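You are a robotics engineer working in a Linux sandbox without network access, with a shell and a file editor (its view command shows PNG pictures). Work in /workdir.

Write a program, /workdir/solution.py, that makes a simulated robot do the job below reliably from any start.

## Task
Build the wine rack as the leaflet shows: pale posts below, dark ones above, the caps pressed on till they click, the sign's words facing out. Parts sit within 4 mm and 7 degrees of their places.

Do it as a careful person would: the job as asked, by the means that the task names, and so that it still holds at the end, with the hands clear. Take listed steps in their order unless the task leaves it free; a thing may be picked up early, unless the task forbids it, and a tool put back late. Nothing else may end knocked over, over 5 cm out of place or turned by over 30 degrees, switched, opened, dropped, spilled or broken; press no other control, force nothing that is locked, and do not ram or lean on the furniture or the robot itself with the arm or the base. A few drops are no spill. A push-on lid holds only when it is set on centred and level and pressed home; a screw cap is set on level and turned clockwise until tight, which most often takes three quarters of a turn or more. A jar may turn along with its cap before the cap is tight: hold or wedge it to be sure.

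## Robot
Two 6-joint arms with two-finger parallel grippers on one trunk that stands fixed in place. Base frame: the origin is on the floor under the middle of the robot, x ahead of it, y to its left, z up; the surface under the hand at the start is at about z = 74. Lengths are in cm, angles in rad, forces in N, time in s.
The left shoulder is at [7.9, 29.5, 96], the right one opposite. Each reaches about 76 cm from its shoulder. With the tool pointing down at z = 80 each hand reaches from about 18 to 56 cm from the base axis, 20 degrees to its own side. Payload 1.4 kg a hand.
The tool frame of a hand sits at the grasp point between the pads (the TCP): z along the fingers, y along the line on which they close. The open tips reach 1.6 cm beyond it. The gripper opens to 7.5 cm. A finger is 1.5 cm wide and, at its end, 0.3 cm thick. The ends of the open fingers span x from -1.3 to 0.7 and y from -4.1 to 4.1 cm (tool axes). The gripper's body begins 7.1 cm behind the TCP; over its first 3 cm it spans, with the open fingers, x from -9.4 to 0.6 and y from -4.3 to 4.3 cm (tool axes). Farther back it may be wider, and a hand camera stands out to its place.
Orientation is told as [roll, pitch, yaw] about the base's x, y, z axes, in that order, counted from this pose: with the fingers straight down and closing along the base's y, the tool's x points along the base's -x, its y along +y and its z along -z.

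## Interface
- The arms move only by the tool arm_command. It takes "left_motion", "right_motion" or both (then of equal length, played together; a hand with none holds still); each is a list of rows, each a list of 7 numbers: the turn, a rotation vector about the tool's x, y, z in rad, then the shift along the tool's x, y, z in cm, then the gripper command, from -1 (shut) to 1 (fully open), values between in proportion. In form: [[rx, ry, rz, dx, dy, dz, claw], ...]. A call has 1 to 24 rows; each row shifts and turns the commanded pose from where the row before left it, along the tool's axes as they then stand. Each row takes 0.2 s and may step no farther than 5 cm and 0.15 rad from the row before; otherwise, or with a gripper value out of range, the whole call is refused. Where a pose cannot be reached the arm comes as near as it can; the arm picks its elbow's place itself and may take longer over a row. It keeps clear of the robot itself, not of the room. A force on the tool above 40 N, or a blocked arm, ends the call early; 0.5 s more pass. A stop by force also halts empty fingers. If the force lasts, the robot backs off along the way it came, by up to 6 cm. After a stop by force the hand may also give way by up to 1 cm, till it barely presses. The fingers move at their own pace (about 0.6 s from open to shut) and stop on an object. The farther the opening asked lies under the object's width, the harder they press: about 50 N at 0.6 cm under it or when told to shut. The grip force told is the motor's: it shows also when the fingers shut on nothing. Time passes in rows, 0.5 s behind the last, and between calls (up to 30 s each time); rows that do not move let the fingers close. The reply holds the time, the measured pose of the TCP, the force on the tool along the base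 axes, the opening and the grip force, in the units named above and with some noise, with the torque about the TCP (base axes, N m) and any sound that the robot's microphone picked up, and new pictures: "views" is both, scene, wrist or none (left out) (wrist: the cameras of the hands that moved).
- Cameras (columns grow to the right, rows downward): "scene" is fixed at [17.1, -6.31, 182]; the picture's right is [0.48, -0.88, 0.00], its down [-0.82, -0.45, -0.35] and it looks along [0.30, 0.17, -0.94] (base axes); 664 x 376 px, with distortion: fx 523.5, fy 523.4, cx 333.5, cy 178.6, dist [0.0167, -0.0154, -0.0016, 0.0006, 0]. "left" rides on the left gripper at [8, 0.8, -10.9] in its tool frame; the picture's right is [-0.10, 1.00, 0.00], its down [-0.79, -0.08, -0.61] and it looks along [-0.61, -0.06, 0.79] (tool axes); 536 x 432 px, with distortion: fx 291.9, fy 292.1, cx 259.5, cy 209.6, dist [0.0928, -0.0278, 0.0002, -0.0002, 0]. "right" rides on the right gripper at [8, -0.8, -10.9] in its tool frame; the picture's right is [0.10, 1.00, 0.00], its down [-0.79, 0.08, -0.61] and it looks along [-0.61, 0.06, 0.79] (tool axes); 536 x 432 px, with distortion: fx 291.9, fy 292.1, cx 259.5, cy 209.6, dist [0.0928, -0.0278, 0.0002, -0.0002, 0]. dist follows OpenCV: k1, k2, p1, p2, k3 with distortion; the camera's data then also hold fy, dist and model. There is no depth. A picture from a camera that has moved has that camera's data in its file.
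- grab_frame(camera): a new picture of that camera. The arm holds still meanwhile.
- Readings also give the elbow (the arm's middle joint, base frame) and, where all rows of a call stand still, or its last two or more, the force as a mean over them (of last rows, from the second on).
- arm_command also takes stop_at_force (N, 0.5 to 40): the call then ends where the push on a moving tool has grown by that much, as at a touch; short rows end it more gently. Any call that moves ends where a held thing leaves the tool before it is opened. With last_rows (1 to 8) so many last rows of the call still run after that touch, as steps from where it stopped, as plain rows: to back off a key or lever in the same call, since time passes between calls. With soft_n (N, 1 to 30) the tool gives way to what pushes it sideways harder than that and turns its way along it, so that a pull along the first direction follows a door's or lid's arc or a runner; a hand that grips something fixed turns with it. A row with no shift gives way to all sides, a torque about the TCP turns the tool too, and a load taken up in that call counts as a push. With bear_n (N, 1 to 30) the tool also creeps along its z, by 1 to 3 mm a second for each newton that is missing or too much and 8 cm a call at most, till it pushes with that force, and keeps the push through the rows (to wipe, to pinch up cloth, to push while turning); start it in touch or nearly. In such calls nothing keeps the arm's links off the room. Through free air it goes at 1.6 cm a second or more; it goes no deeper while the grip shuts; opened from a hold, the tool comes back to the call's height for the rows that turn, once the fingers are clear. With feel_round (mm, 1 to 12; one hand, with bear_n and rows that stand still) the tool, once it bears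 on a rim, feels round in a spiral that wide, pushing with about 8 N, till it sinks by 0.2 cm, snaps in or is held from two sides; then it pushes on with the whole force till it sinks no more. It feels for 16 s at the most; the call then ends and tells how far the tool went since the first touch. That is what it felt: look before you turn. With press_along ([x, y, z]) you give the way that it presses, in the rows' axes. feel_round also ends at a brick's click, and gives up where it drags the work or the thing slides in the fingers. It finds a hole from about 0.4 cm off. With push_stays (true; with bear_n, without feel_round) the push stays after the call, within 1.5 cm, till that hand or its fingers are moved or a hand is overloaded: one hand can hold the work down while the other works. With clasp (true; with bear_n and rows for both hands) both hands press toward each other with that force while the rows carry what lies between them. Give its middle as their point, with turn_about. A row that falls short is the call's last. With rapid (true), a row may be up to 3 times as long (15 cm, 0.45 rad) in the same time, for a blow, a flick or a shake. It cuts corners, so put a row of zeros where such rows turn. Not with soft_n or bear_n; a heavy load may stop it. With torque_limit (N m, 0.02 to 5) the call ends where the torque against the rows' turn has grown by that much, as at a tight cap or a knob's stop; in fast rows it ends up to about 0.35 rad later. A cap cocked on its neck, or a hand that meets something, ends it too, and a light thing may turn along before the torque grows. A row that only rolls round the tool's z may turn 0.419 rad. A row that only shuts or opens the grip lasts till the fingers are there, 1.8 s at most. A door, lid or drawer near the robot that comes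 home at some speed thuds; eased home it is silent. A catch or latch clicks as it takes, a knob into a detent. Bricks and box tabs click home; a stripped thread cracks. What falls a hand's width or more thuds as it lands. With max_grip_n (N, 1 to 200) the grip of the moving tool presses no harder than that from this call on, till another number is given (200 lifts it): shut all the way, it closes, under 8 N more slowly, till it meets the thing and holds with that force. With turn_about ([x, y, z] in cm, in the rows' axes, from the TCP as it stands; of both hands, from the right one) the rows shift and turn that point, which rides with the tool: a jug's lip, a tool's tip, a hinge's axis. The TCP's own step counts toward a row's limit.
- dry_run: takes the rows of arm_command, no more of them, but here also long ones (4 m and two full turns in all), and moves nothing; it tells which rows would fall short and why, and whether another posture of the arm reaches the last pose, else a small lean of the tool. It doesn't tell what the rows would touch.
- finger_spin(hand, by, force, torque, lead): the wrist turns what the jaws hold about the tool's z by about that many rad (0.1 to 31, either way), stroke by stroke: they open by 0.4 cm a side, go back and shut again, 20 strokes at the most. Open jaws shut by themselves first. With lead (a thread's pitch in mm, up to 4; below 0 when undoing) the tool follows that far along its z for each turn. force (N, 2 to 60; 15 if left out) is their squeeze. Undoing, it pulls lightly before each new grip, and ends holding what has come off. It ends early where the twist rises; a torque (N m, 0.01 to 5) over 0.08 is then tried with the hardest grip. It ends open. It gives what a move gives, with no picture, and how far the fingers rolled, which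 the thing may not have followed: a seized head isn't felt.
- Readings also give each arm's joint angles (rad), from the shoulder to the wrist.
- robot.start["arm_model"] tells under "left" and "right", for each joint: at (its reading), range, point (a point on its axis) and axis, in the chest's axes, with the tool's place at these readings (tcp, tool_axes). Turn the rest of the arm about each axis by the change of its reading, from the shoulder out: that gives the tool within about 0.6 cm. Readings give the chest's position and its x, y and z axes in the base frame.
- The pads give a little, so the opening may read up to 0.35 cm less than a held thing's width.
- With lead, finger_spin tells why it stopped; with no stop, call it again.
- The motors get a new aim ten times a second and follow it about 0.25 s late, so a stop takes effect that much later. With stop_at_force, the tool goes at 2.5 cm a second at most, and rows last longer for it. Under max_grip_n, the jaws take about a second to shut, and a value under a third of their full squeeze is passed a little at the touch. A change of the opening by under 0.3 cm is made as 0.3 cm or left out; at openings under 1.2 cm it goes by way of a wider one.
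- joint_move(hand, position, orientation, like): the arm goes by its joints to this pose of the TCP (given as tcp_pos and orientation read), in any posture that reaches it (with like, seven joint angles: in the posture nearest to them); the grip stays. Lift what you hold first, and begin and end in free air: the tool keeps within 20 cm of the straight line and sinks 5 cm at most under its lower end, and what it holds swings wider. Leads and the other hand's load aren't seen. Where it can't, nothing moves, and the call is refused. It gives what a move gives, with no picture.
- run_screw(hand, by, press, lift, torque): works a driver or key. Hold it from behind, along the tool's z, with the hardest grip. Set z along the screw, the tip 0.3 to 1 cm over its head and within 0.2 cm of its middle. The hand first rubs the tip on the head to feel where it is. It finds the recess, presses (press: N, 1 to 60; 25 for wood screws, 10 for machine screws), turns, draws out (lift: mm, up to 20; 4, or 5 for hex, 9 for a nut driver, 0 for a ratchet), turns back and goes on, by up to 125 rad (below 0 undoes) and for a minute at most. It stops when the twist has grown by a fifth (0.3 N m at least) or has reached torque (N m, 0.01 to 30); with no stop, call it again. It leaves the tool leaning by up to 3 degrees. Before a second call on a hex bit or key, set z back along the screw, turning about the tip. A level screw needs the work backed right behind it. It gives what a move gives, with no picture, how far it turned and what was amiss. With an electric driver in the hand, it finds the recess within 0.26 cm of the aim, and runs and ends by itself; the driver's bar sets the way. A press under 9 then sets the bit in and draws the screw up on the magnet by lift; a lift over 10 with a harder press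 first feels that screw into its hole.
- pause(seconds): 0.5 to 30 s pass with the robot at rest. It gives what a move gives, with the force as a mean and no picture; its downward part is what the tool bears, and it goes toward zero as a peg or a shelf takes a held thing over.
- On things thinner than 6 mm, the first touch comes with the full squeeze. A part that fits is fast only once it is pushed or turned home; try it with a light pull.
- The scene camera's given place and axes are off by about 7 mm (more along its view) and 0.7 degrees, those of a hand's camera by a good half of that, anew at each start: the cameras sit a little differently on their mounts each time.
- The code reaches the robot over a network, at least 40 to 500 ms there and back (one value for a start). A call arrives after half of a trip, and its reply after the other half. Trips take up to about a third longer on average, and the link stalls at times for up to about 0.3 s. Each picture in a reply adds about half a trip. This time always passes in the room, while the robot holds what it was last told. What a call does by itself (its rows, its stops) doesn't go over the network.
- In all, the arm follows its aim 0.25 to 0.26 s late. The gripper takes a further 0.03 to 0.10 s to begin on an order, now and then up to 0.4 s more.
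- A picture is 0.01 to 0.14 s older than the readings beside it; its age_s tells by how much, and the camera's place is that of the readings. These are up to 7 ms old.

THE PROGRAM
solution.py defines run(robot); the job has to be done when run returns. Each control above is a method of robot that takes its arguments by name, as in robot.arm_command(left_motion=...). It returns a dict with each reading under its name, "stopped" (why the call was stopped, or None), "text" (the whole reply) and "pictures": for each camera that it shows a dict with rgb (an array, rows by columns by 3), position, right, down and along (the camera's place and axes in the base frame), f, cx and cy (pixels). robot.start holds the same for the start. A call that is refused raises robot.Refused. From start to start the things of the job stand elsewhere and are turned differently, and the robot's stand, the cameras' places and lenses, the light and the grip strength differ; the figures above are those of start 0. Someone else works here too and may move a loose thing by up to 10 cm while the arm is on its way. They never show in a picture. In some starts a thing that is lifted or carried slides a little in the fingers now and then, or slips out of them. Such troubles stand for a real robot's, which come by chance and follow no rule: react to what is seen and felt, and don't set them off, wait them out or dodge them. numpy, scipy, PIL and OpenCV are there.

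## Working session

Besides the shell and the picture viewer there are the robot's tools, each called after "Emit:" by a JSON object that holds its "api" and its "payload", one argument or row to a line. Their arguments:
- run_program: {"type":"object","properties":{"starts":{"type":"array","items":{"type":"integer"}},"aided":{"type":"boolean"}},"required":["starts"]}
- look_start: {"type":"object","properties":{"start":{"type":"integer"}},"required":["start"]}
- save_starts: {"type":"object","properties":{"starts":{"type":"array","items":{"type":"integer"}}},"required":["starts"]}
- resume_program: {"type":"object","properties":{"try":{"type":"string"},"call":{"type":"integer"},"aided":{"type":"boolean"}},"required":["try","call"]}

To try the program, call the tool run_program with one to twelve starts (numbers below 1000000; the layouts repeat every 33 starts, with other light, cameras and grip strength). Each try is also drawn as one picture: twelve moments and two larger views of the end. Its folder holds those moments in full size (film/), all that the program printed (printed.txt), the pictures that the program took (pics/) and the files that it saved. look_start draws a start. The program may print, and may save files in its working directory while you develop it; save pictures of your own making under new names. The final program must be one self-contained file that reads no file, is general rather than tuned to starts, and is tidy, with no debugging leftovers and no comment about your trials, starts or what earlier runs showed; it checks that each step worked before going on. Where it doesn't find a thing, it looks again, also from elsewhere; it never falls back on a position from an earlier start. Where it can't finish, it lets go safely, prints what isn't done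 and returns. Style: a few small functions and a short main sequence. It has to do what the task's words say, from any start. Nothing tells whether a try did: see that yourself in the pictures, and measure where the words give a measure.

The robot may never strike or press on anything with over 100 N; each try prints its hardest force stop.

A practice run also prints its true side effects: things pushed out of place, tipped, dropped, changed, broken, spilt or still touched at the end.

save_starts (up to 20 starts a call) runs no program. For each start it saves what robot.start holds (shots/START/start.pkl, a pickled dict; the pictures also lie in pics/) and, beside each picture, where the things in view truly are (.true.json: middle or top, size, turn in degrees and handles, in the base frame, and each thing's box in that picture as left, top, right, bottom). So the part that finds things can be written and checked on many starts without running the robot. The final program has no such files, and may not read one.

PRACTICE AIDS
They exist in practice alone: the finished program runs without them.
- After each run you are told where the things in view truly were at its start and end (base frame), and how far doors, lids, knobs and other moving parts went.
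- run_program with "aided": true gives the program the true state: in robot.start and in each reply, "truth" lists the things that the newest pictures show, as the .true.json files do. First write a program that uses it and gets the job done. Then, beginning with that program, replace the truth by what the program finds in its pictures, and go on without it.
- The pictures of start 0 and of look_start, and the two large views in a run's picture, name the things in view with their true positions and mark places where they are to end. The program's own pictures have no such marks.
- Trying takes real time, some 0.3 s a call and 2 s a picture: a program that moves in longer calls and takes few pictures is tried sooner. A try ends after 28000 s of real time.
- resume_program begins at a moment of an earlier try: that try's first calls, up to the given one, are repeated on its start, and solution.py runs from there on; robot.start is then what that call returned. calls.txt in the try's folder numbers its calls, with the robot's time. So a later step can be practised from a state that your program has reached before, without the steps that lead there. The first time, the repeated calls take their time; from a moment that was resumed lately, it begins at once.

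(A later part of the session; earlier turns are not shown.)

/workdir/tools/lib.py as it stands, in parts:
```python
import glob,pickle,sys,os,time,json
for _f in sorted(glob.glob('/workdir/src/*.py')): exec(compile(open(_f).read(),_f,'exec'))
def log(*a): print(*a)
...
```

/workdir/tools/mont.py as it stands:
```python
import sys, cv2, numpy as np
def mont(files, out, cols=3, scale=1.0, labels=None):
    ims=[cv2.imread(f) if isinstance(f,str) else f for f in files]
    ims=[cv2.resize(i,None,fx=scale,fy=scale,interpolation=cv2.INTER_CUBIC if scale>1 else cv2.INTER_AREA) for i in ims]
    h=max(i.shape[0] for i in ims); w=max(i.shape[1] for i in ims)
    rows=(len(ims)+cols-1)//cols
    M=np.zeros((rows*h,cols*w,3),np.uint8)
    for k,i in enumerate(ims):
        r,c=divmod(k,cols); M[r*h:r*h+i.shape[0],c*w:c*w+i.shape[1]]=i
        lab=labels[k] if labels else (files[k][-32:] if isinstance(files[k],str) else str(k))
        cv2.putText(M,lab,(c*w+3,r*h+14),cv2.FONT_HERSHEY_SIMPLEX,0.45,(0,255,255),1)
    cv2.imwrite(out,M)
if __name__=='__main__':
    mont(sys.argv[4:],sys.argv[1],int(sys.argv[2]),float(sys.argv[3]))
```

Emit:
{"api": "run_program", "payload": {
  "starts": [100,102,104,105],
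  "aided": true
}}

```text
start 100: the program ran to its end; ended at 528 s after 216 calls; force stops 0; side effects: none; picture: runs/038_start100/film.png
truly, at the start (base frame, cm): rack base middle [46.9, 11.7, 77.0], turned -78.0 degrees; scalloped rail middle [28.1, 52.0, 75.4], turned -82.0 degrees; scalloped rail middle [35.7, 48.5, 75.4], turned -91.0 degrees; scalloped rail middle [40.5, 48.8, 75.4], turned -90.0 degrees; scalloped rail middle [45.5, 47.5, 75.4], turned -90.0 degrees; scalloped rail middle [50.0, 47.5, 75.4], turned -88.0 degrees; scalloped rail middle [64.5, 51.9, 75.4], turned -129.0 degrees; dark post middle [64.5, -16.8, 80.6], turned -108.0 degrees; dark post middle [62.8, -21.7, 80.6], turned -108.0 degrees; dark post middle [61.2, -26.6, 80.6], turned -108.0 degrees; dark post middle [59.5, -31.6, 80.6], turned -108.0 degrees; pale post middle [58.8, -14.9, 80.6], turned -108.0 degrees; pale post middle [57.1, -19.8, 80.6], turned -108.0 degrees; pale post middle [55.5, -24.7, 80.6], turned -108.0 degrees; pale post middle [53.8, -29.7, 80.6], turned -108.0 degrees; slate sign middle [37.4, -23.8, 76.5], turned -68.0 degrees
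truly, at the end (base frame, cm): rack base middle [37.9, 6.9, 77.0], turned -67.0 degrees; scalloped rail middle [44.6, 9.8, 77.2], turned -67.0 degrees; scalloped rail middle [33.6, 5.1, 77.2], turned 113.0 degrees; scalloped rail middle [40.5, 48.8, 75.4], turned -90.0 degrees; scalloped rail middle [45.5, 47.5, 75.4], turned -90.0 degrees; scalloped rail middle [50.0, 47.5, 75.4], turned -88.0 degrees; scalloped rail middle [64.5, 51.9, 75.4], turned -129.0 degrees; dark post middle [64.5, -16.8, 80.6], turned -108.0 degrees; dark post middle [62.8, -21.7, 80.6], turned -108.0 degrees; dark post middle [61.2, -26.6, 80.6], turned -108.0 degrees; dark post middle [59.5, -31.6, 80.6], turned -108.0 degrees; pale post middle [58.8, -14.9, 80.6], turned -108.0 degrees; pale post middle [57.1, -19.8, 80.6], turned -108.0 degrees; slate sign middle [30.0, 3.7, 77.9], turned -67.0 degrees; brass cap middle [27.8, -12.5, 75.1], turned -151.0 degrees; brass cap middle [24.6, -17.0, 75.1], turned 74.0 degrees
Not done: the pale post at (-14.0, -4.65) of level 1, the pale post at (-14.0, 7.35) of level 1, the pale post at (14.0, -4.65) of level 1, the pale post at (14.0, 7.35) of level 1, the rail at (-14.0, -4.65) of level 2, the rail at (-14.0, 7.35) of level 2, the dark post at (-14.0, -4.65) of level 2, the dark post at (-14.0, 7.35) of level 2, the dark post at (14.0, -4.65) of level 2, the dark post at (14.0, 7.35) of level 2, the rail at (-14.0, -4.65) of level 3, the rail at (-14.0, 7.35) of level 3, the cap at (-14.0, -4.65) of level 3, the cap at (-14.0, 7.35) of level 3, the cap at (14.0, -4.65) of level 3, the cap at (14.0, 7.35) of level 3

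start 102: the program ran to its end; ended at 379 s after 163 calls; force stops 0; side effects: none; picture: runs/038_start102/film.png
truly, at the start (base frame, cm): rack base middle [48.6, 2.6, 77.0], turned 172.0 degrees; scalloped rail middle [33.0, 32.5, 75.4], turned -97.0 degrees; scalloped rail middle [40.1, 34.3, 75.4], turned -90.0 degrees; scalloped rail middle [45.9, 34.9, 75.4], turned -91.0 degrees; scalloped rail middle [50.6, 38.9, 75.4], turned -92.0 degrees; scalloped rail middle [56.4, 36.4, 75.4], turned -91.0 degrees; scalloped rail middle [63.8, 46.4, 75.4], turned -102.0 degrees; dark post middle [58.4, -19.3, 80.6], turned -92.0 degrees; dark post middle [58.2, -24.5, 80.6], turned -92.0 degrees; dark post middle [58.1, -29.7, 80.6], turned -92.0 degrees; dark post middle [57.9, -34.9, 80.6], turned -92.0 degrees; pale post middle [52.4, -19.1, 80.6], turned -92.0 degrees; pale post middle [52.2, -24.3, 80.6], turned -92.0 degrees; pale post middle [52.1, -29.5, 80.6], turned -92.0 degrees; pale post middle [51.9, -34.7, 80.6], turned -92.0 degrees; slate sign middle [36.7, -21.9, 76.5], turned -79.0 degrees
truly, at the end (base frame, cm): rack base middle [43.8, 3.4, 77.0], turned 171.0 degrees; scalloped rail middle [44.4, 7.9, 77.2], turned -9.0 degrees; scalloped rail middle [42.8, -3.9, 77.2], turned -9.0 degrees; scalloped rail middle [45.9, 34.9, 75.4], turned -91.0 degrees; scalloped rail middle [50.6, 38.9, 75.4], turned -92.0 degrees; scalloped rail middle [56.4, 36.4, 75.4], turned -91.0 degrees; scalloped rail middle [63.8, 46.4, 75.4], turned -102.0 degrees; dark post middle [58.4, -19.3, 80.6], turned -92.0 degrees; dark post middle [58.2, -24.5, 80.6], turned -92.0 degrees; pale post middle [52.4, -19.1, 80.6], turned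 -92.0 degrees; pale post middle [52.2, -24.3, 80.6], turned -92.0 degrees; pale post middle [52.1, -29.5, 80.6], turned -92.0 degrees; pale post middle [51.9, -34.7, 80.6], turned -92.0 degrees; slate sign middle [45.0, 11.8, 77.9], turned 171.0 degrees; brass cap middle [29.2, -32.6, 75.1], turned 115.0 degrees; brass cap middle [28.9, -23.8, 75.1], turned 107.0 degrees
Not done: the pale post at (-14.0, -4.65) of level 1, the pale post at (-14.0, 7.35) of level 1, the pale post at (14.0, -4.65) of level 1, the pale post at (14.0, 7.35) of level 1, the rail at (-14.0, -4.65) of level 2, the rail at (-14.0, 7.35) of level 2, the dark post at (-14.0, -4.65) of level 2, the dark post at (-14.0, 7.35) of level 2, the dark post at (14.0, -4.65) of level 2, the dark post at (14.0, 7.35) of level 2, the rail at (-14.0, -4.65) of level 3, the rail at (-14.0, 7.35) of level 3, the cap at (-14.0, -4.65) of level 3, the cap at (-14.0, 7.35) of level 3, the cap at (14.0, -4.65) of level 3, the cap at (14.0, 7.35) of level 3

start 104: the program ran to its end; ended at 451 s after 181 calls; force stops 0; side effects: none; picture: runs/038_start104/film.png
truly, at the start (base frame, cm): rack base middle [34.7, 5.2, 77.0], turned -97.0 degrees; scalloped rail middle [24.1, 40.6, 75.4], turned -94.0 degrees; scalloped rail middle [29.2, 44.2, 75.4], turned -90.0 degrees; scalloped rail middle [33.9, 44.2, 75.4], turned 87.0 degrees; scalloped rail middle [39.7, 43.4, 75.4], turned -92.0 degrees; scalloped rail middle [45.7, 44.9, 75.4], turned -92.0 degrees; scalloped rail middle [54.1, 21.7, 75.4], turned -80.0 degrees; dark post middle [50.0, -16.7, 80.6], turned -90.0 degrees; dark post middle [50.0, -21.9, 80.6], turned -90.0 degrees; dark post middle [50.0, -27.1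, 80.6], turned -90.0 degrees; dark post middle [50.0, -32.3, 80.6], turned -90.0 degrees; pale post middle [44.0, -16.7, 80.6], turned -90.0 degrees; pale post middle [44.0, -21.9, 80.6], turned -90.0 degrees; pale post middle [44.0, -27.1, 80.6], turned -90.0 degrees; pale post middle [44.0, -32.3, 80.6], turned -90.0 degrees; slate sign middle [28.4, -28.9, 76.5], turned -90.0 degrees
truly, at the end (base frame, cm): rack base middle [33.7, 6.0, 77.0], turned -72.0 degrees; scalloped rail middle [40.7, 8.3, 77.2], turned -72.0 degrees; scalloped rail middle [29.3, 4.7, 77.2], turned -72.0 degrees; scalloped rail middle [33.9, 44.2, 75.4], turned 87.0 degrees; scalloped rail middle [39.7, 43.4, 75.4], turned -92.0 degrees; scalloped rail middle [45.7, 44.9, 75.4], turned -92.0 degrees; scalloped rail middle [54.1, 21.7, 75.4], turned -80.0 degrees; dark post middle [50.0, -16.7, 80.6], turned -90.0 degrees; dark post middle [50.0, -21.9, 80.6], turned -90.0 degrees; dark post middle [50.0, -27.1, 80.6], turned -90.0 degrees; dark post middle [50.0, -32.3, 80.6], turned -90.0 degrees; pale post middle [44.0, -16.7, 80.6], turned -90.0 degrees; pale post middle [44.0, -21.9, 80.6], turned -90.0 degrees; pale post middle [44.0, -27.1, 80.6], turned -90.0 degrees; pale post middle [44.0, -32.3, 80.6], turned -90.0 degrees; slate sign middle [25.5, 3.4, 77.9], turned -73.0 degrees
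Not done: the pale post at (-14.0, -4.65) of level 1, the pale post at (-14.0, 7.35) of level 1, the pale post at (14.0, -4.65) of level 1, the pale post at (14.0, 7.35) of level 1, the rail at (-14.0, -4.65) of level 2, the rail at (-14.0, 7.35) of level 2, the dark post at (-14.0, -4.65) of level 2, the dark post at (-14.0, 7.35) of level 2, the dark post at (14.0, -4.65) of level 2, the dark post at (14.0, 7.35) of level 2, the rail at (-14.0, -4.65) of level 3, the rail at (-14.0, 7.35) of level 3, the cap at (-14.0, -4.65) of level 3, the cap at (-14.0, 7.35) of level 3, the cap at (14.0, -4.65) of level 3, the cap at (14.0, 7.35) of level 3

start 105: the program ran to its end; ended at 419 s after 164 calls; force stops 0; side effects: none; picture: runs/038_start105/film.png
truly, at the start (base frame, cm): rack base middle [45.5, 6.5, 77.0], turned -69.0 degrees; scalloped rail middle [25.7, 44.9, 75.4], turned -94.0 degrees; scalloped rail middle [32.9, 44.9, 75.4], turned -82.0 degrees; scalloped rail middle [40.2, 42.5, 75.4], turned -90.0 degrees; scalloped rail middle [44.4, 47.1, 75.4], turned -91.0 degrees; scalloped rail middle [50.7, 43.2, 75.4], turned -86.0 degrees; scalloped rail middle [57.2, 43.3, 75.4], turned -91.0 degrees; dark post middle [53.6, -18.0, 80.6], turned -91.0 degrees; dark post middle [53.4, -23.2, 80.6], turned -91.0 degrees; dark post middle [53.3, -28.4, 80.6], turned -91.0 degrees; dark post middle [53.2, -33.6, 80.6], turned -91.0 degrees; pale post middle [47.6, -17.8, 80.6], turned -91.0 degrees; pale post middle [47.4, -23.0, 80.6], turned -91.0 degrees; pale post middle [47.3, -28.2, 80.6], turned -91.0 degrees; pale post middle [47.2, -33.4, 80.6], turned -91.0 degrees; slate sign middle [34.1, -20.8, 76.5], turned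 -94.0 degrees
truly, at the end (base frame, cm): rack base middle [40.1, 6.1, 77.0], turned -68.0 degrees; scalloped rail middle [46.9, 8.8, 77.2], turned -68.0 degrees; scalloped rail middle [35.9, 4.3, 77.2], turned -68.0 degrees; scalloped rail middle [40.2, 42.5, 75.4], turned -90.0 degrees; scalloped rail middle [44.4, 47.1, 75.4], turned -91.0 degrees; scalloped rail middle [50.7, 43.2, 75.4], turned -86.0 degrees; scalloped rail middle [57.2, 43.3, 75.4], turned -91.0 degrees; dark post middle [53.6, -18.0, 80.6], turned -91.0 degrees; dark post middle [53.4, -23.2, 80.6], turned -91.0 degrees; dark post middle [53.3, -28.4, 80.6], turned -91.0 degrees; dark post middle [53.2, -33.6, 80.6], turned -91.0 degrees; pale post middle [47.6, -17.8, 80.6], turned -91.0 degrees; pale post middle [47.4, -23.0, 80.6], turned -91.0 degrees; pale post middle [47.3, -28.2, 80.6], turned -91.0 degrees; pale post middle [47.2, -33.4, 80.6], turned -91.0 degrees; slate sign middle [32.2, 2.9, 77.9], turned -68.0 degrees
Not done: the pale post at (-14.0, -4.65) of level 1, the pale post at (-14.0, 7.35) of level 1, the pale post at (14.0, -4.65) of level 1, the pale post at (14.0, 7.35) of level 1, the rail at (-14.0, -4.65) of level 2, the rail at (-14.0, 7.35) of level 2, the dark post at (-14.0, -4.65) of level 2, the dark post at (-14.0, 7.35) of level 2, the dark post at (14.0, -4.65) of level 2, the dark post at (14.0, 7.35) of level 2, the rail at (-14.0, -4.65) of level 3, the rail at (-14.0, 7.35) of level 3, the cap at (-14.0, -4.65) of level 3, the cap at (-14.0, 7.35) of level 3, the cap at (14.0, -4.65) of level 3, the cap at (14.0, 7.35) of level 3
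```

```bash
cd /workdir; cp final_034.py solution.py; for d in runs/038_*; do echo == $d; grep -E "FORCED|DELIVER|meeting|gripped rail|PROBE rail|SEATED|TROUBLE|ASIDE|look: change|CARRY rail" $d/mylog.txt | sed -n '/FORCED/,$p' | sed -E 's/ +/ /g; s/\[ /[/g' | cut -c1-190; done
```

```text
== runs/038_start100
[139 357s] FORCED left 8 [-12.59 0. 2.23]
[145 374s] gripped rail 2.16 [-0.16 0.04 -0.05 0. -0. -0. ]
[147 377s] DELIVER rail right inf
[147 377s] meeting right 1711 600 3.12 [45.99 -0.99 88.09] extra 1.37 grasp 6
[155 398s] gripped rail 2.14 [-0.01 -0.08 0.02 -0. -0. -0.01]
[157 402s] DELIVER rail left 1.20
[162 411s] look: change [[0.06 -0.15 -0.01] [-0.25 -0.29 -0.06]] share 0.91 grip [-0.11 -0. 0.02 0. 0. 0. ]
[167 419s] look: change [[-0.01 0.05 -0.02] [0. 0.05 -0.01]] share 0.93 grip [-0.07 -0.01 0.01 0.01 0. 0. ]
[172 428s] PROBE rail 0 [[0.1 0.12 -0.09] [0.08 0.11 -0.13]] [0. 0.]
[175 433s] SEATED? [[0.02 0.01 0.12] [-0. -0. 0.16]] share 0.98 grip [-0. -0.01 -0.02 0.01 0. 0. ]
[177 437s] meeting left 1752 536 7.44 [44.79 19.33 88.26] extra 4.55 grasp 17
[184 458s] gripped rail 2.14 [0.24 -0.08 0.06 0.01 0.01 0. ]
[185 460s] meeting left 1753 536 7.44 [44.79 19.33 88.26] extra 4.55 grasp 17
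[185 460s] FORCED left 4 [-12.59 0. 2.23]
[192 481s] gripped rail 2.16 [0.02 0.03 0.07 0. 0. -0. ]
[194 484s] DELIVER rail right 1.37
[199 494s] look: change [[-0.1 0.06 0.09] [-0.08 0.07 0.13]] share 0.81 grip [-0.03 0.01 -0. 0. -0. 0. ]
[202 498s] look: change [[-0.01 -0.03 0.01] [-0.07 -0.05 -0.07]] share 0.86 grip [-0.02 0.01 -0.01 -0. 0. -0. ]
[206 506s] PROBE rail 0 [[-0.1 0. -0.13] [-0.03 0.03 0.1 ]] [0. 0.]
[209 511s] SEATED? [[-0.01 -0.04 0.11] [0.01 -0.03 0.21]] share 0.75 grip [0.03 0.01 -0.15 -0. 0. -0. ]
== runs/038_start102
[73 179s] FORCED left 8 [-12.59 0. 2.23]
[81 199s] gripped rail 2.17 [0.1 0.13 0.03 0. 0. -0. ]
[83 202s] DELIVER rail right inf
[83 202s] meeting right 1705 600 5.34 [42.61 -18.93 95.56] extra 3.49 grasp 6
[91 224s] gripped rail 2.16 [0.05 0.12 -0.13 -0. -0. -0. ]
[93 227s] DELIVER rail left 3.28
[98 237s] look: change [[-0.27 -0.12 -0.12] [-0.29 -0.22 0.06]] share 0.83 grip [0.17 0.01 -0.06 0. -0. -0. ]
[102 243s] look: change [[-0.03 -0.04 0.01] [-0.03 -0.05 0.01]] share 0.86 grip [0.15 0.01 -0.06 0. -0. -0. ]
[106 250s] PROBE rail 0 [[-0.01 0.15 0.01] [-0.02 0.06 -0.13]] [0. 0.]
[109 255s] SEATED? [[-0.01 0.04 0.13] [-0.01 0.02 0.11]] share 0.75 grip [0.11 0.02 -0.07 0. -0. -0. ]
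[111 260s] meeting left 1782 600 20.12 [40.15 22.1 92.04] extra 18.11 grasp 17
[118 279s] gripped rail 2.16 [-0.12 -0.1 0.15 -0.01 -0. 0. ]
[119 281s] meeting left 1783 600 20.12 [40.15 22.1 92.04] extra 18.11 grasp 17
[119 281s] FORCED left 5 [-12.59 0. 2.23]
[125 297s] gripped rail 2.17 [0.21 0.03 0.14 -0.01 0. 0. ]
[127 300s] DELIVER rail right inf
[127 300s] meeting right 1711 600 2.97 [44.21 -4.24 92.37] extra 1.45 grasp 7
[135 322s] gripped rail 2.15 [0.02 -0.08 -0.01 -0.01 0. -0. ]
[137 325s] DELIVER rail left 1.14
[143 341s] look: change [[0.05 0.05 -0.06] [0.03 -0.06 0.15]] share 0.76 grip [-0.03 0.01 -0.07 0. -0.01 0. ]
[148 350s] look: change [[0.05 -0.02 -0.02] [0.04 -0.05 0.01]] share 0.77 grip [-0.06 0.01 -0.06 0. -0.01 0. ]
[153 360s] PROBE rail 0 [[-0.09 0.06 -0. ] [-0.1 0.03 -0.02]] [0. 0.]
[156 365s] SEATED? [[0.1 -0.05 0.13] [0.1 -0.02 0.13]] share 0.79 grip [-0.19 0.02 0.05 0. -0.01 0. ]
== runs/038_start104
[101 274s] FORCED left 8 [-12.59 0. 2.23]
[107 291s] gripped rail 2.15 [-0.27 0.04 0.15 -0. -0. -0. ]
[109 294s] DELIVER rail right inf
[109 294s] meeting right 1717 600 3.62 [43.36 19.87 90.03] extra 1.27 grasp 5
[117 315s] gripped rail 2.15 [0.08 -0.06 0.09 0. -0.01 0. ]
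[119 318s] DELIVER rail left 1.26
[125 332s] look: change [[-0.2 0.23 0.01] [0.05 0.31 -0.19]] share 0.94 grip [0.16 0.01 -0.09 -0. 0. -0.01]
[128 337s] look: change [[-0.02 0.07 0.01] [0. 0.08 -0.04]] share 0.92 grip [0.18 0.01 -0.1 -0. 0. -0.01]
[133 346s] PROBE rail 0 [[0.08 0. 0.09] [0.08 -0. 0.02]] [0. 0.]
[136 351s] SEATED? [[0.03 0.03 0.16] [0.03 0.03 0.14]] share 0.97 grip [0.18 0.02 -0.11 0. 0. -0.01]
[138 355s] meeting left 1814 326 8.16 [44.14 22.76 88.5 ] extra 5.43 grasp 17
[145 377s] gripped rail 2.15 [-0.05 -0.05 -0.03 0.01 -0. -0. ]
[146 378s] meeting left 1813 323 8.16 [44.14 22.76 88.5 ] extra 5.43 grasp 17
[146 378s] FORCED left 8 [-12.59 0. 2.23]
[152 397s] gripped rail 2.18 [-0.16 0.03 -0.09 -0. -0.01 0. ]
[154 400s] DELIVER rail right 2.05
[159 411s] look: change [[-0.04 -0.17 -0.16] [-0.18 -0.22 -0.5 ]] share 0.91 grip [0.16 0.01 0.09 -0. 0.01 -0. ]
[164 419s] look: change [[-0.07 -0.03 0.01] [-0.13 -0.05 0. ]] share 0.88 grip [0.15 0.01 0.08 -0. 0.01 -0. ]
[169 427s] look: change [[-0.02 -0.02 0. ] [-0.06 -0.03 -0.02]] share 0.91 grip [0.15 0.01 0.09 -0. 0.01 -0. ]
[171 431s] PROBE rail 0 [[0.02 -0.04 -0.04] [0.08 -0.02 -0.07]] [0. 0.]
[174 436s] SEATED? [[-0.04 0.03 0.03] [-0.06 0.02 0.18]] share 0.71 grip [0.15 0.01 0.05 -0. 0.01 -0. ]
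== runs/038_start105
[76 217s] FORCED left 8 [-12.59 0. 2.23]
[82 235s] gripped rail 2.16 [0. 0.01 -0.03 0.01 0. -0. ]
[84 239s] DELIVER rail right inf
[84 239s] meeting right 1758 600 3.07 [43.31 3.41 86.22] extra 1.25 grasp 6
[92 260s] gripped rail 2.16 [0.03 -0.02 -0.11 0. 0. 0. ]
[94 264s] DELIVER rail left 1.08
[99 274s] look: change [[-0.02 -0.13 -0.11] [0.11 -0.08 -0.03]] share 0.91 grip [-0.05 -0. 0.03 -0. -0. -0. ]
[102 279s] look: change [[0.01 0.04 0.01] [0.01 0.04 -0.07]] share 0.92 grip [-0.01 -0. 0.02 0. -0. -0. ]
[106 286s] PROBE rail 0 [[0.03 0.06 0.29] [0.01 0.05 0.23]] [0. 0.]
[109 292s] SEATED? [[0.03 0.01 0.1 ] [0.03 0.01 0.13]] share 0.97 grip [0.01 -0. 0.01 0. -0. -0. ]
[111 296s] meeting left 1776 288 21.46 [44.14 22.76 88.5 ] extra 18.39 grasp 17
[119 319s] gripped rail 2.16 [-0.26 -0.02 -0.05 0. -0.01 0. ]
[120 320s] meeting left 1777 287 21.46 [44.14 22.76 88.5 ] extra 18.39 grasp 17
[120 320s] FORCED left 8 [-12.59 0. 2.23]
[126 338s] gripped rail 2.16 [0.27 0.02 -0.01 -0. 0. -0. ]
[128 341s] DELIVER rail right inf
[128 341s] meeting right 1758 600 5.61 [43.31 3.41 86.22] extra 3.49 grasp 5
[136 364s] gripped rail 2.16 [0.09 -0.03 0.11 0. -0. 0. ]
[138 368s] DELIVER rail left 3.44
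[144 382s] look: change [[-0.16 0.16 0.03] [-0.03 0.21 -0.25]] share 0.95 grip [0.04 -0.01 -0.14 0. 0.01 -0. ]
[149 390s] look: change [[-0.07 0.03 -0.04] [-0.06 0.04 -0.05]] share 0.95 grip [0.05 -0.01 -0.16 0. 0. -0. ]
[154 400s] PROBE rail 0 [[-0.07 -0. -0.11] [-0.08 -0. -0.08]] [0. 0.]
[157 406s] SEATED? [[-0.07 0.01 0.08] [0.01 0.04 0.11]] share 0.89 grip [0.04 -0. -0.18 0. -0. -0. ]
```

```bash
cd /workdir; for d in runs/034_* runs/035_* runs/036_*; do echo "$d $(wc -l < $d/calls.txt) $(grep -ciE 'left|slip|thud' $d/calls.txt)"; done; head -5 runs/036_start110/calls.txt; ls runs/036_start110; cat tools/rescue.py | head -60; cat tools/slides.py | head -40
```

```text
runs/034_start100 570 0
runs/034_start101 661 0
runs/034_start102 547 0
runs/034_start103 584 0
runs/035_start104 524 0
runs/035_start105 533 0
runs/035_start106 557 0
runs/035_start107 561 0
runs/036_start109 567 0
runs/036_start110 786 0
runs/036_start111 530 0
runs/036_start112 684 0
1 1.5 s arm_command
2 3.2 s arm_command
3 5.5 s arm_command
4 6.5 s arm_command
5 9.0 s arm_command
calls.txt
film
film.png
pics
printed.txt
solution.py
# rescue.py kind seeds... : planning test with a fallen part
import sys; sys.path.insert(0,'/workdir/tools')
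from fake import *
lib.FRICTION*=0; lib.STIFFNESS*=1e6; lib.PATIENCE=2
def settle(rig,part,T):
    if part.kind=='cap' and T[2,2]>.8 or T[2,2]>.99: set_down(rig,part,ground(rig,T),.1); return
    R=T[:3,:3]; k=np.abs(R[2]).argmax() if part.kind in('rail','sign') else None
    if k is None and R[2,2]<-.9: pass
    elif k is None: z=unit(R[:,2]*[1,1,0]); x=np.array([0,0,-1.]); R=np.c_[x,np.cross(z,x),z]
    else: R=Rot.align_vectors([[0,0,np.sign(R[2,k])]],[R[:,k]])[0].as_matrix()@R
    W=np.eye(4); W[:3,:3]=R; W[:3,3]=apply(T,part.shape.middle)-R@part.shape.middle; W[2,3]+=TABLE-apply(W,part.shape.points)[:,2].min()
    set_down(rig,part,W,.1); part.fallen=bool(W[2,2]<.99)
def search(rig):
    for p in list(rig.missing): rig.missing.remove(p); settle(rig,p,p.T)
lib.search=search
pick0=lib.pick
def pick(rig,arm,part,h,*a): rig.width=h.width; steps.append('pick'+arm.side[0].upper()+'%.1f'%h.width); return pick0(rig,arm,part,h,*a)
lib.pick=pick
def lg(*a):
    if a[0]=='TROUBLE': steps.append('!'+str(a[1])[:34])
    if a[0]=='NUDGE': steps.append('nudge%s%s'%(a[2][0],(a[4]-a[3])[:2].round().astype(int)))
    if a[0]=='SALVAGE' and a[-1]: steps.append('tight')
    if a[0]=='ASIDE': steps.append('aside%.0f'%a[4])
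    if a[0]=='meeting': steps.append('m%.0f'%a[4])
    if '-v' in sys.argv and a[0] in('SALVAGE','DELIVER','meeting','ASIDE','CARRY'): print('  ',*a)
lib.log=lg
kind=sys.argv[1].replace('_',' ')
for seed in [int(a) for a in sys.argv[2:] if a[0]!='-']:
    rng=np.random.default_rng(seed); s=[4,5,8,12,19,24,25,29][seed%8]; rig=make(s); rig.steps=leaflet(rig); seats=sum(rig.steps,[])
    n=rng.choice([i for i,x in enumerate(seats) if x.kind==kind])
    for x in seats[:n]: x.receive(sorted(loose(rig,x.kind),key=lambda p:p.T[0,3])[0])
    part=loose(rig,kind)[0]; seat=seats[n]; P0=part.T[:2,3].copy()
    for p in loose(rig,kind)[1:]: rig.scene.parts.remove(p)
    for a in rig.arms: a.q=a.aim=a.parked
    for _ in range(300):
        t=rng.random(); lie=LIES[kind][rng.integers(len(LIES[kind]))]; xy=P0*(1-t)+t*seat.pose()[:2,3]+rng.normal(0,6,2)
        yaw=rng.uniform(-np.pi,np.pi) if kind!='rail' else heading(part.T)+rng.normal(0,.5)+np.pi*rng.integers(2)
        settle(rig,part,flat(*xy,TABLE,yaw)@pose(turn=lie)@shift(*-part.shape.middle)); pts=apply(part.T,filling(kind)[:,:3])
        if Space(None,[],[p for p in rig.scene.parts if p is not part]).gaps(pts,filling(kind)[:,3]).min()>-.1 and pts[:,0].min()>rig.edges[0] and pts[:,1].min()>rig.edges[1]: break
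    steps=[]; t=time.time(); desc='%d L%d n%d at %.0f,%.0f x%s z%s'%(seed,s,n,*xy,part.T[:3,0].round(1),part.T[:3,2].round(1)); lib.Rig.whim=Rig.whim
    try: persist(rig,bring,seat); r='ok'
    except Trouble as e: r='FAIL'
    print(' '.join(desc.split()),r,' '.join(x for i,x in enumerate(steps) if x not in steps[:i] or x[0] not in '!m')[:130],'%.0fs'%(time.time()-t),flush=True)
import sys; sys.path.insert(0,'/workdir/tools')
from lib import *
import re
NAME={'rail':'scalloped rail','pale post':'pale post','dark post':'dark post','cap':'brass cap','sign':'slate sign'}
for run in sys.argv[1:]:
    L=load(run,False); txt=open(f'/workdir/runs/{run}/mylog.txt').read(); E=pickle.loads(b'\x80\x04N.'); est={}
    with open(f'/workdir/runs/{run}/est.pkl','rb') as f:
        while True:
            try: n,parts,arms=pickle.load(f); est[n]=arms
            except EOFError: break
    arms=[Arm(s,start(0)|{'arm_model':L[0]['arm_model']}) for s in('left','right')]; out=[]
    for a in arms: a.errors=np.zeros(24)
    last=max(est); 
    for a,e in zip(arms,est[last]): a.errors=e[0].copy(); a.errors[DRIFT]=0
    for m in re.finditer(r'CARRY (\w+( post)?) .*? (left|right) grasp(?:(?!CARRY).)*?\[(\d+) \d+s\] gripped \w+( post)? ([\d.]+)',txt,re.S):
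        kind,side,n=m.group(1),m.group(3),int(m.group(4)); a=arms[side=='right']; P=[]
        for d in L[n:]:
            if d[side+'_finger_gap']>float(m.group(6))+.5 or d[side+'_finger_gap']<.2: break
            a.read(d); W=a.world(); c=[apply(inv(W),t['centre']) for t in d.get('truth') or [] if t['name']==NAME[kind]]
            c=[x for x in c if norm(x)<7]
            if c: P.append(min(c,key=lambda x:norm(x-(P[0] if P else 0))))
        if len(P)>2:
            J=np.diff(P,axis=0); i=norm(J[:,[0,2]]).argmax()
            if norm(J[i,[0,2]])>.55: out.append(f'{kind[:2]}@{n}+{i+1}:{J[i].round(1)}')
    print(run,*out)
```

```bash
cd /workdir/tools; sed -i "s#glob.glob('/workdir/src/\*.py')#glob.glob(os.environ.get('SRC','/workdir/src')+'/*.py')#" lib.py; export OMP_NUM_THREADS=1; (SRC=/workdir/src_034 timeout 560 python3 rescue.py rail $(seq 0 39) > /tmp/r_old.txt 2>&1 &); timeout 560 python3 rescue.py rail $(seq 0 39) > /tmp/r_new.txt 2>&1; sleep 5; echo OLD; cat /tmp/r_old.txt | cut -c1-170; echo NEW; cat /tmp/r_new.txt | cut -c1-170
```

```text
OLD
0 L4 n14 at 56,38 x[ 0.3 0.9 -0. ] z[ 0. 0. -1.] ok m23 pickL2.2 pickR2.2 m5 pickL2.2 19s
1 L5 n7 at 41,40 x[-0.9 -0.4 -0. ] z[ 0.4 -0.9 0. ] ok m4 pickL1.5 pickR2.2 14s
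2 L8 n14 at 57,23 x[-0.8 0.6 0. ] z[0.6 0.8 0. ] ok m19 pickL2.8 pickR2.2 m5 pickL2.2 23s
3 L12 n13 at 55,21 x[-0.2 -1. 0. ] z[-1. 0.2 0. ] ok pickL1.5 2s
4 L19 n13 at 42,32 x[ 1. 0.1 -0. ] z[-0.1 1. 0. ] ok m7 pickL2.8 pickR2.2 17s
5 L24 n13 at 41,26 x[ 1. -0.1 0. ] z[ 0. 0. -1.] ok m7 pickL2.2 pickR2.2 14s
6 L25 n7 at 30,46 x[-0.5 0.9 0. ] z[-0.9 -0.5 -0. ] ok m3 pickL1.5 pickR2.2 16s
7 L29 n14 at 67,41 x[0.3 0.9 0. ] z[-0.9 0.3 0. ] ok m18 pickL1.5 pickR2.2 m5 pickL2.2 25s
8 L4 n13 at 49,48 x[-0.7 -0.7 -0. ] z[-0.7 0.7 -0. ] ok m8 pickL1.5 pickR2.2 16s
9 L5 n7 at 33,57 x[ 0.5 -0.9 0. ] z[ 0. 0. -1.] ok m6 pickL2.2 pickR2.2 17s
10 L8 n13 at 54,42 x[-0.2 -1. -0. ] z[ 1. -0.2 -0. ] ok pickL1.5 2s
/workdir/src_034/l_arrange.py:31: RuntimeWarning: invalid value encountered in subtract
  return HANDLING[kind].costs / 2 + np.minimum(direct - direct.min(), {"sign": 8, "rail": 4}.get(kind, 0.5))
11 L12 n1 at 42,9 x[ 1. -0.2 -0. ] z[ 0. 0. -1.] FAIL !there is no room to build the rack 10s
12 L19 n8 at 52,30 x[ 0.9 -0.4 -0. ] z[ 0. 0. -1.] ok m7 pickL2.2 pickR2.2 16s
13 L24 n14 at 33,22 x[-1. 0.3 0. ] z[-0. -0. -1.] ok m7 pickL2.2 pickR2.2 17s
14 L25 n1 at 21,13 x[-0.1 1. -0. ] z[-1. -0.1 -0. ] FAIL !there is no room to build the rack 19s
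15 L29 n14 at 62,36 x[-1. -0.2 -0. ] z[ 0.2 -1. -0. ] ok m20 pickL1.5 pickR2.2 aside0 minf nudger[9 0] m5 pickR2.2 pickL2.2 158s
16 L4 n8 at 48,39 x[ 0.8 -0.6 0. ] z[ 0. 0. -1.] ok m6 pickL2.2 pickR2.2 15s
17 L5 n13 at 49,9 x[-0.1 1. 0. ] z[ 1. 0.1 -0. ] ok m4 pickL1.5 pickR2.2 14s
18 L8 n14 at 57,33 x[0.7 0.7 0. ] z[ 0. 0. -1.] ok m23 pickL2.2 pickR2.2 m5 pickL2.2 20s
19 L12 n8 at 45,12 x[-1. -0. -0.] z[ 0. -1. 0.] ok m3 pickL1.5 pickR2.2 16s
NEW
0 L4 n14 at 56,38 x[ 0.3 0.9 -0. ] z[ 0. 0. -1.] ok m11 pickL2.2 pickR2.2 14s
1 L5 n7 at 41,40 x[-0.9 -0.4 -0. ] z[ 0.4 -0.9 0. ] ok m4 pickL1.5 pickR2.2 14s
2 L8 n14 at 57,23 x[-0.8 0.6 0. ] z[0.6 0.8 0. ] ok m19 pickL2.8 pickR2.2 m5 pickL2.2 25s
3 L12 n13 at 55,21 x[-0.2 -1. 0. ] z[-1. 0.2 0. ] ok pickL1.5 4s
4 L19 n13 at 42,32 x[ 1. 0.1 -0. ] z[-0.1 1. 0. ] ok m7 pickL2.8 pickR2.2 18s
5 L24 n13 at 41,26 x[ 1. -0.1 0. ] z[ 0. 0. -1.] ok m7 pickL2.2 pickR2.2 19s
6 L25 n7 at 30,46 x[-0.5 0.9 0. ] z[-0.9 -0.5 -0. ] ok m3 pickL1.5 pickR2.2 15s
7 L29 n14 at 67,41 x[0.3 0.9 0. ] z[-0.9 0.3 0. ] ok m18 pickL1.5 pickR2.2 m5 pickL2.2 24s
8 L4 n13 at 49,48 x[-0.7 -0.7 -0. ] z[-0.7 0.7 -0. ] ok m5 pickL1.5 pickR2.2 18s
9 L5 n7 at 33,57 x[ 0.5 -0.9 0. ] z[ 0. 0. -1.] ok m6 pickL2.2 pickR2.2 15s
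10 L8 n13 at 54,42 x[-0.2 -1. -0. ] z[ 1. -0.2 -0. ] ok pickL1.5 3s
/workdir/src/l_arrange.py:31: RuntimeWarning: invalid value encountered in subtract
  return HANDLING[kind].costs / 2 + np.minimum(direct - direct.min(), {"sign": 8, "rail": 4}.get(kind, 0.5))
11 L12 n1 at 42,9 x[ 1. -0.2 -0. ] z[ 0. 0. -1.] FAIL !there is no room to build the rack 10s
12 L19 n8 at 52,30 x[ 0.9 -0.4 -0. ] z[ 0. 0. -1.] ok m7 pickL2.2 pickR2.2 18s
13 L24 n14 at 33,22 x[-1. 0.3 0. ] z[-0. -0. -1.] ok m7 pickL2.2 pickR2.2 18s
14 L25 n1 at 21,13 x[-0.1 1. -0. ] z[-1. -0.1 -0. ] FAIL !there is no room to build the rack 17s
15 L29 n14 at 62,36 x[-1. -0.2 -0. ] z[ 0.2 -1. -0. ] ok m19 pickL1.5 pickR2.2 m4 pickL2.2 26s
16 L4 n8 at 48,39 x[ 0.8 -0.6 0. ] z[ 0. 0. -1.] ok m6 pickL2.2 pickR2.2 18s
17 L5 n13 at 49,9 x[-0.1 1. 0. ] z[ 1. 0.1 -0. ] ok m4 pickL1.5 pickR2.2 17s
18 L8 n14 at 57,33 x[0.7 0.7 0. ] z[ 0. 0. -1.] ok m23 pickL2.2 pickR2.2 m5 pickL2.2 24s
19 L12 n8 at 45,12 x[-1. -0. -0.] z[ 0. -1. 0.] ok m4 pickL1.5 pickR2.2 19s
20 L19 n14 at 60,26 x[ 0.3 -1. -0. ] z[-1. -0.3 0. ] ok m18 pickL2.8 m19 pickR2.2 m5 pickL2.2 22s
21 L24 n2 at 44,19 x[-1. -0.2 -0. ] z[ 0.2 -1. 0. ] ok m5 pickL1.5 pickR2.2 19s
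22 L25 n13 at 60,45 x[ 0.9 -0.4 -0. ] z[ 0. 0. -1.] ok m6 pickL2.2 pickR2.2 18s
23 L29 n1 at 39,40 x[ 0.6 -0.8 -0. ] z[ 0.8 0.6 -0. ] FAIL !there is no room to build the rack 18s
24 L4 n7 at 30,46 x[0.4 0.9 0. ] z[ 0. 0. -1.] ok m6 pickL2.2 pickR2.2 14s
25 L5 n8 at 38,43 x[ 0.7 -0.7 -0. ] z[ 0. 0. -1.] ok m6 pickL2.2 pickR2.2 15s
26 L8 n14 at 68,50 x[ 0.6 -0.8 0. ] z[ 0. 0. -1.] ok m20 pickL1.5 pickR2.2 m5 pickL2.2 21s
27 L12 n1 at 42,10 x[-1. 0.2 -0. ] z[-0.2 -1. 0. ] FAIL !there is no room to build the rack 8s
28 L19 n8 at 49,54 x[-0.7 0.7 -0. ] z[-0. -0. -1.] ok m7 pickL2.2 pickR2.2 13s
29 L24 n14 at 65,21 x[ 0.2 -1. -0. ] z[1. 0.2 0. ] ok m5 pickL1.5 pickR2.2 13s
30 L25 n1 at 21,12 x[ 0.1 -1. -0. ] z[-1. -0.1 0. ] FAIL !there is no room to build the rack 13s
31 L29 n8 at 49,35 x[-0.4 0.9 -0. ] z[-0.9 -0.4 0. ] ok m18 pickL1.5 pickR2.2 m7 pickL2.2 20s
32 L4 n14 at 61,44 x[ 0.8 -0.7 0. ] z[0.7 0.8 0. ] ok m6 pickL1.5 pickR2.2 13s
33 L5 n14 at 60,13 x[ 0.3 0.9 -0. ] z[ 0.9 -0.3 0. ] ok m9 pickL2.8 pickR2.2 13s
```

```bash
cd /workdir; grep -n "arranged" src/*.py; cat src/l_arrange.py; grep -n "def mislay" -A22 src/*.py
```

```text
src/h_rig.py:16:        self.scene, self.edges, self.missing, self.arranged = Scene(), None, [], False
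src/h_rig.py:184:            self.arranged = False
src/i_survey.py:42:    rig.arranged &= part is not rig.base
src/k_skills.py:411:    elif not rig.arranged and not rig.base.under:
src/l_arrange.py:137:    rig.arranged = True
# ---------------------------------------------------------------- sliding the base into reach

RIM_POINTS = np.array([(x, y, 1) for x in np.linspace(-16, 16, 17) for y in np.linspace(-9.85, 9.85, 11)
                       if abs(x) == 16 or abs(y) == 9.85])


def slide(start, end, count):
    """Poses on the straight way from one pose on the table to another."""
    step, turn = end[:3, 3] - start[:3, 3], wrap(heading(end) - heading(start))
    return np.array([shift(*t * step) @ start @ flat(0, 0, 0, t * turn) for t in np.linspace(0, 1, count)])


def travel(start, end):
    """How far the base's rim moves from one pose to another."""
    return norm(apply(end, RIM_POINTS) - apply(start, RIM_POINTS)).max(-1)


def in_the_way(rig, goals):
    """For each goal of the base, the things that it would meet on its way there."""
    others = [part for part in rig.scene.parts if part is not rig.base and part.parent is None]
    swept = np.array([apply(slide(rig.base.T, goal, 7), RIM_POINTS) for goal in goals])
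    gaps = np.array([Space(None, [], [part]).gaps(swept).min(-1) for part in others])
    met = (gaps < np.minimum(gaps[..., :1] - 0.1, 2.2)).any(-1)
    return [list(itertools.compress(others, column)) for column in met.T]


def fetching_costs(rig, kind):
    """For each arm and grasp, what it costs to get a part of this kind into the hand, if need be by way of the table."""
    parts = sorted(loose(rig, kind), key=lambda part: part.T[0, 3])[:3]
    direct = np.min([Grips(rig, part, part.T, True).cost for part in parts] or [np.zeros((2, 1))], 0)
    return HANDLING[kind].costs / 2 + np.minimum(direct - direct.min(), {"sign": 8, "rail": 4}.get(kind, 0.5))


def best_place(rig):
    """The pose of the base at which all seats are well in reach, for the least shifting of things."""
    front, T = rig.edges[0], rig.base.T
    goals = [flat(x, y, T[2, 3], heading(T) + turn) for x in np.arange(30, 47, 2) for y in np.arange(-12, 16, 3)
             for turn in np.radians([0, -12, 12, -25, 25, -40, 40])]
    goals = np.array([T] + [goal for goal in goals if apply(goal, RIM_POINTS)[:, 0].min() > front - 1])
    costs = np.array([sum(np.inf if part in rig.stuck or part.fallen else {"cap": 1.5, "rail": 5}.get(part.kind, np.inf)
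                          for part in met) for met in in_the_way(rig, goals)])
    costs[1:] += 2 + travel(T, goals[1:]) / 6
    costs += np.maximum(0, 23 - apply(goals, RIM_POINTS)[..., 0].min(1)) / 2
    seats = sorted(sum(rig.steps, []), key=lambda seat: (len(seat.corners) == 1, -seat.level if seat.corners else -1.5))
    fetching = {kind: fetching_costs(rig, kind) for kind in {seat.kind for seat in seats}}
    for i, seat in enumerate(seats):
        kept = np.r_[0, 1 + np.argsort(costs[1:])[:min(np.isfinite(costs[1:]).sum(), max(30, 600 >> i))]]
        goals, costs, handling = goals[kept], costs[kept], HANDLING[seat.kind]
        poses = (goals[:, None] @ seat.local() @ handling.turns[::1 + (len(handling.turns) > 2)]).reshape(-1, 4, 4)
        rises = [(DEPTH[seat.kind] + 2.8, 0), (DEPTH[seat.kind] + 1.6, 1.5)][:1 + (seat.level == 2)]
        options = [stances(Space(arm, TRUNK + rig.fixed, []), poses, handling.grasps, handling.opening, rise)[0]
                   + extra[:, None] + tight for arm, extra in zip(rig.arms, fetching[seat.kind]) for rise, tight in rises]
        costs += 2 * np.min(options, (0, 1)).reshape(len(goals), -1).min(1)
    for best in np.argsort(costs)[:np.isfinite(costs).sum()]:
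        if best == 0 or dowel_holds(rig, goals[best]):
            log("BASE", T[:2, 3], np.degrees(heading(T)), "to", goals[best][:2, 3], np.degrees(heading(goals[best])), costs[best], costs.min())  # dev
            return goals[best]
    raise Trouble("there is no room to build the rack in")


def dowel_holds(rig, goal):
    """For each arm the tool's pose on the base, and its joint angles, to take the base by two dowels to a pose."""
    handling, choices, met = DOWELS, [], in_the_way(rig, [goal])[0]
    parts = [part for part in rig.scene.parts if part not in met and part.parent is None]
    holds = np.array([shift(*corner) @ turn for corner in CORNERS for turn in handling.turns])
    for arm in rig.arms:
        costs, q = stances(rig.workspace(arm, None, parts), rig.base.T @ holds, handling.grasps, handling.opening, 1)
        costs += stances(rig.workspace(arm, rig.base, parts), goal @ holds, handling.grasps, handling.opening, 1)[0]
        costs += np.abs(apply(rig.base.T, holds[:, :3, 3])[:, 1] - arm.pivots[0, 1]) / 30
        costs += handling.costs[:, None] + rig.whim(costs.shape)
        g, h = np.unravel_index(np.argsort(costs, None)[:np.isfinite(costs).sum()], costs.shape)
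        if not len(g):
            return None
        tools = holds[h] @ handling.grasps[g]
        stops = np.array([rig.base.T, goal])[:, None] @ tools[:, None, None] @ np.array([np.eye(4), shift(z=-6)])
        points, radii = arm.spheres(arm.solve(stops, q[g, h, None, None])[0], limbs_only=True)
        choices.append(list(zip(costs[g, h], tools, q[g, h], points)))
    for ours, theirs in sorted(itertools.product(*choices), key=lambda pair: pair[0][0] + pair[1][0]):
        (_, hold, q, a), (_, other_hold, other_q, b) = ours, theirs
        gaps = norm(a[:, :, None, :, None] - b[:, None, :, None]) - radii[:, None] - radii
        if norm(hold[:2, 3] - other_hold[:2, 3]) > 20 and gaps.min() > 4.5:
            return list(zip(rig.arms, (hold, other_hold), (q, other_q)))
    return None


def drag(rig, goal):
    """Pinches two dowels and slides the base toward a pose."""
    base = rig.base
    holds = dowel_holds(rig, goal)
    if not holds:
        raise Trouble("the base cannot be taken by both hands")
    make_room(rig, rig.arms[0], holds[0][2])
    for arm, hold, q in holds:
        rig.move(arm, arm.solve(base.T @ hold @ shift(z=-BACK), q)[0], DOWELS.opening + 1)
    for arm, hold, _ in holds:
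        close_in(rig, arm, base, hold)
    rig.set_fingers(0.0, *rig.arms)
    log("pinched", [arm.gap for arm in rig.arms])  # dev
    if min(arm.gap for arm in rig.arms) < 0.4:
        raise Trouble("a hand missed its dowel")
    aim, start = goal, base.T
    for _ in range(4):
        way = slide(start, aim, int(travel(start, aim)) + 2)[1:]
        rig.play({arm: arm.led(arm.reach(way @ hold)) for arm, hold, _ in holds}, rest=2)
        (a, b), (u, v) = np.swapaxes([(arm.world()[:3, 3], hold[:3, 3]) for arm, hold, _ in holds], 0, 1)
        yaw = np.arctan2(*(b - a)[1::-1]) - np.arctan2(*(v - u)[1::-1])
        base.T = flat(*(a + b)[:2] / 2, base.T[2, 3], yaw) @ shift(*-(u + v)[:2] / 2)
        log("dragged", base.T[:2, 3], np.degrees(heading(base.T)), [(arm.force, arm.gap) for arm in rig.arms])  # dev
        if travel(base.T, goal) < 1:
            break
        start, aim = aim, aim @ inv(base.T) @ goal
    rig.relax(*rig.arms)
    rig.set_fingers(DOWELS.opening + 1, *rig.arms)
    set_down(rig, base, base.T, 0.7)
    for arm in rig.arms:
        rig.withdraw(arm, back=6)
    check(rig, base, *rig.arms)


def finished(rig, T):
    """The parts of the rack up to its top rails, with the base at this pose."""
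    return [Part("base", T)] + [Part(seat.kind, T @ seat.local()) for seat in sum(rig.steps[:-1], [])]


def arrange(rig):
    """Clears the base's way and slides it to where the whole rack can be reached."""
    goal = best_place(rig)
    way = [Part("base", T) for T in slide(rig.base.T, goal, 4)]
    for part in in_the_way(rig, [goal])[0]:
        spots = thinned(free_spots(rig, part, way), (30, part.T[1, 3]), 30)
        if not stage(rig, part, spots, among=rig.scene.parts + finished(rig, goal)):
            rig.stuck.append(part)
            raise Trouble(f"a {part.kind} cannot be taken out of the way")
    for _ in range(3):
        if travel(rig.base.T, goal) > 1.6:
            drag(rig, goal)
    rig.arranged = True
    return True


def right_caps(rig):
    """Sets up a cap that lies on its side; tells whether there is none left that can be reached now."""
    for cap in loose(rig, "cap"):
        if cap.fallen and salvage(rig, cap):
            return set_aside(rig, cap.parent.parent)
    return True


def deal_caps(rig):
    """Gives each corner its cap, and brings out those that the finished rack would keep from the hand that needs them."""
    caps, seats, rack = [cap for cap in loose(rig, "cap") if not cap.fallen], rig.steps[-1], finished(rig, rig.base.T)
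    if not caps:
        return True
    takings = [Grips(rig, cap, cap.T, True, rack) for cap in caps]
    leavings = [Grips(rig, caps[0], seat.pose(), False, rack) for seat in seats]
    costs = np.array([[min((taking.cost + leaving.cost).min(), 20) for leaving in leavings] for taking in takings])
    for i, j in zip(*linear_sum_assignment(costs)):
        seats[j].wanted = caps[i]
        if costs[i, j] > 6:
            spots = thinned(free_spots(rig, caps[i]), (30, rig.arms[leavings[j].cost.min(1).argmin()].pivots[0, 1] / 1.5), 30)
            stage(rig, caps[i], spots, leavings[j], rack + loose(rig, "cap"))
    return True
src/i_survey.py:39:def mislay(rig, part):
src/i_survey.py-40-    """Enters a part as lost, with the place where it last was."""
src/i_survey.py-41-    part.parent, part.T = None, part.world()
src/i_survey.py-42-    rig.arranged &= part is not rig.base
src/i_survey.py-43-    rig.scene.parts.remove(part)
src/i_survey.py-44-    rig.missing.append(part)
src/i_survey.py-45-
src/i_survey.py-46-
src/i_survey.py-47-def ground(rig, T):
src/i_survey.py-48-    """The pose set level on the table, or on the mat or the sign's stand if it is over it."""
src/i_survey.py-49-    under = [{"mat": MAT, "stand": 0.4}[part.kind] for part in rig.scene.parts
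src/i_survey.py-50-             if part.kind in ("mat", "stand") and footprint(T[:2, 3], part.T, LOOKS[part.kind][2:]) > 0]
src/i_survey.py-51-    return flat(*T[:2, 3], TABLE + sum(under), heading(T))
src/i_survey.py-52-
src/i_survey.py-53-
src/i_survey.py-54-def fit_base(rig, views):
src/i_survey.py-55-    """Fits the pictures in which the base matches best first, so that a doubtful one cannot mislead the estimate."""
src/i_survey.py-56-    waiting = list(views)
src/i_survey.py-57-    for needed in (0.85, 0.75, 0.6):
src/i_survey.py-58-        for view in list(waiting):
src/i_survey.py-59-            before = rig.scene.snapshot()
src/i_survey.py-60-            expected, hits = fit_each(rig, [view]).get(rig.base, (0, 0))
src/i_survey.py-61-            if hits > needed * (expected + 10):
```

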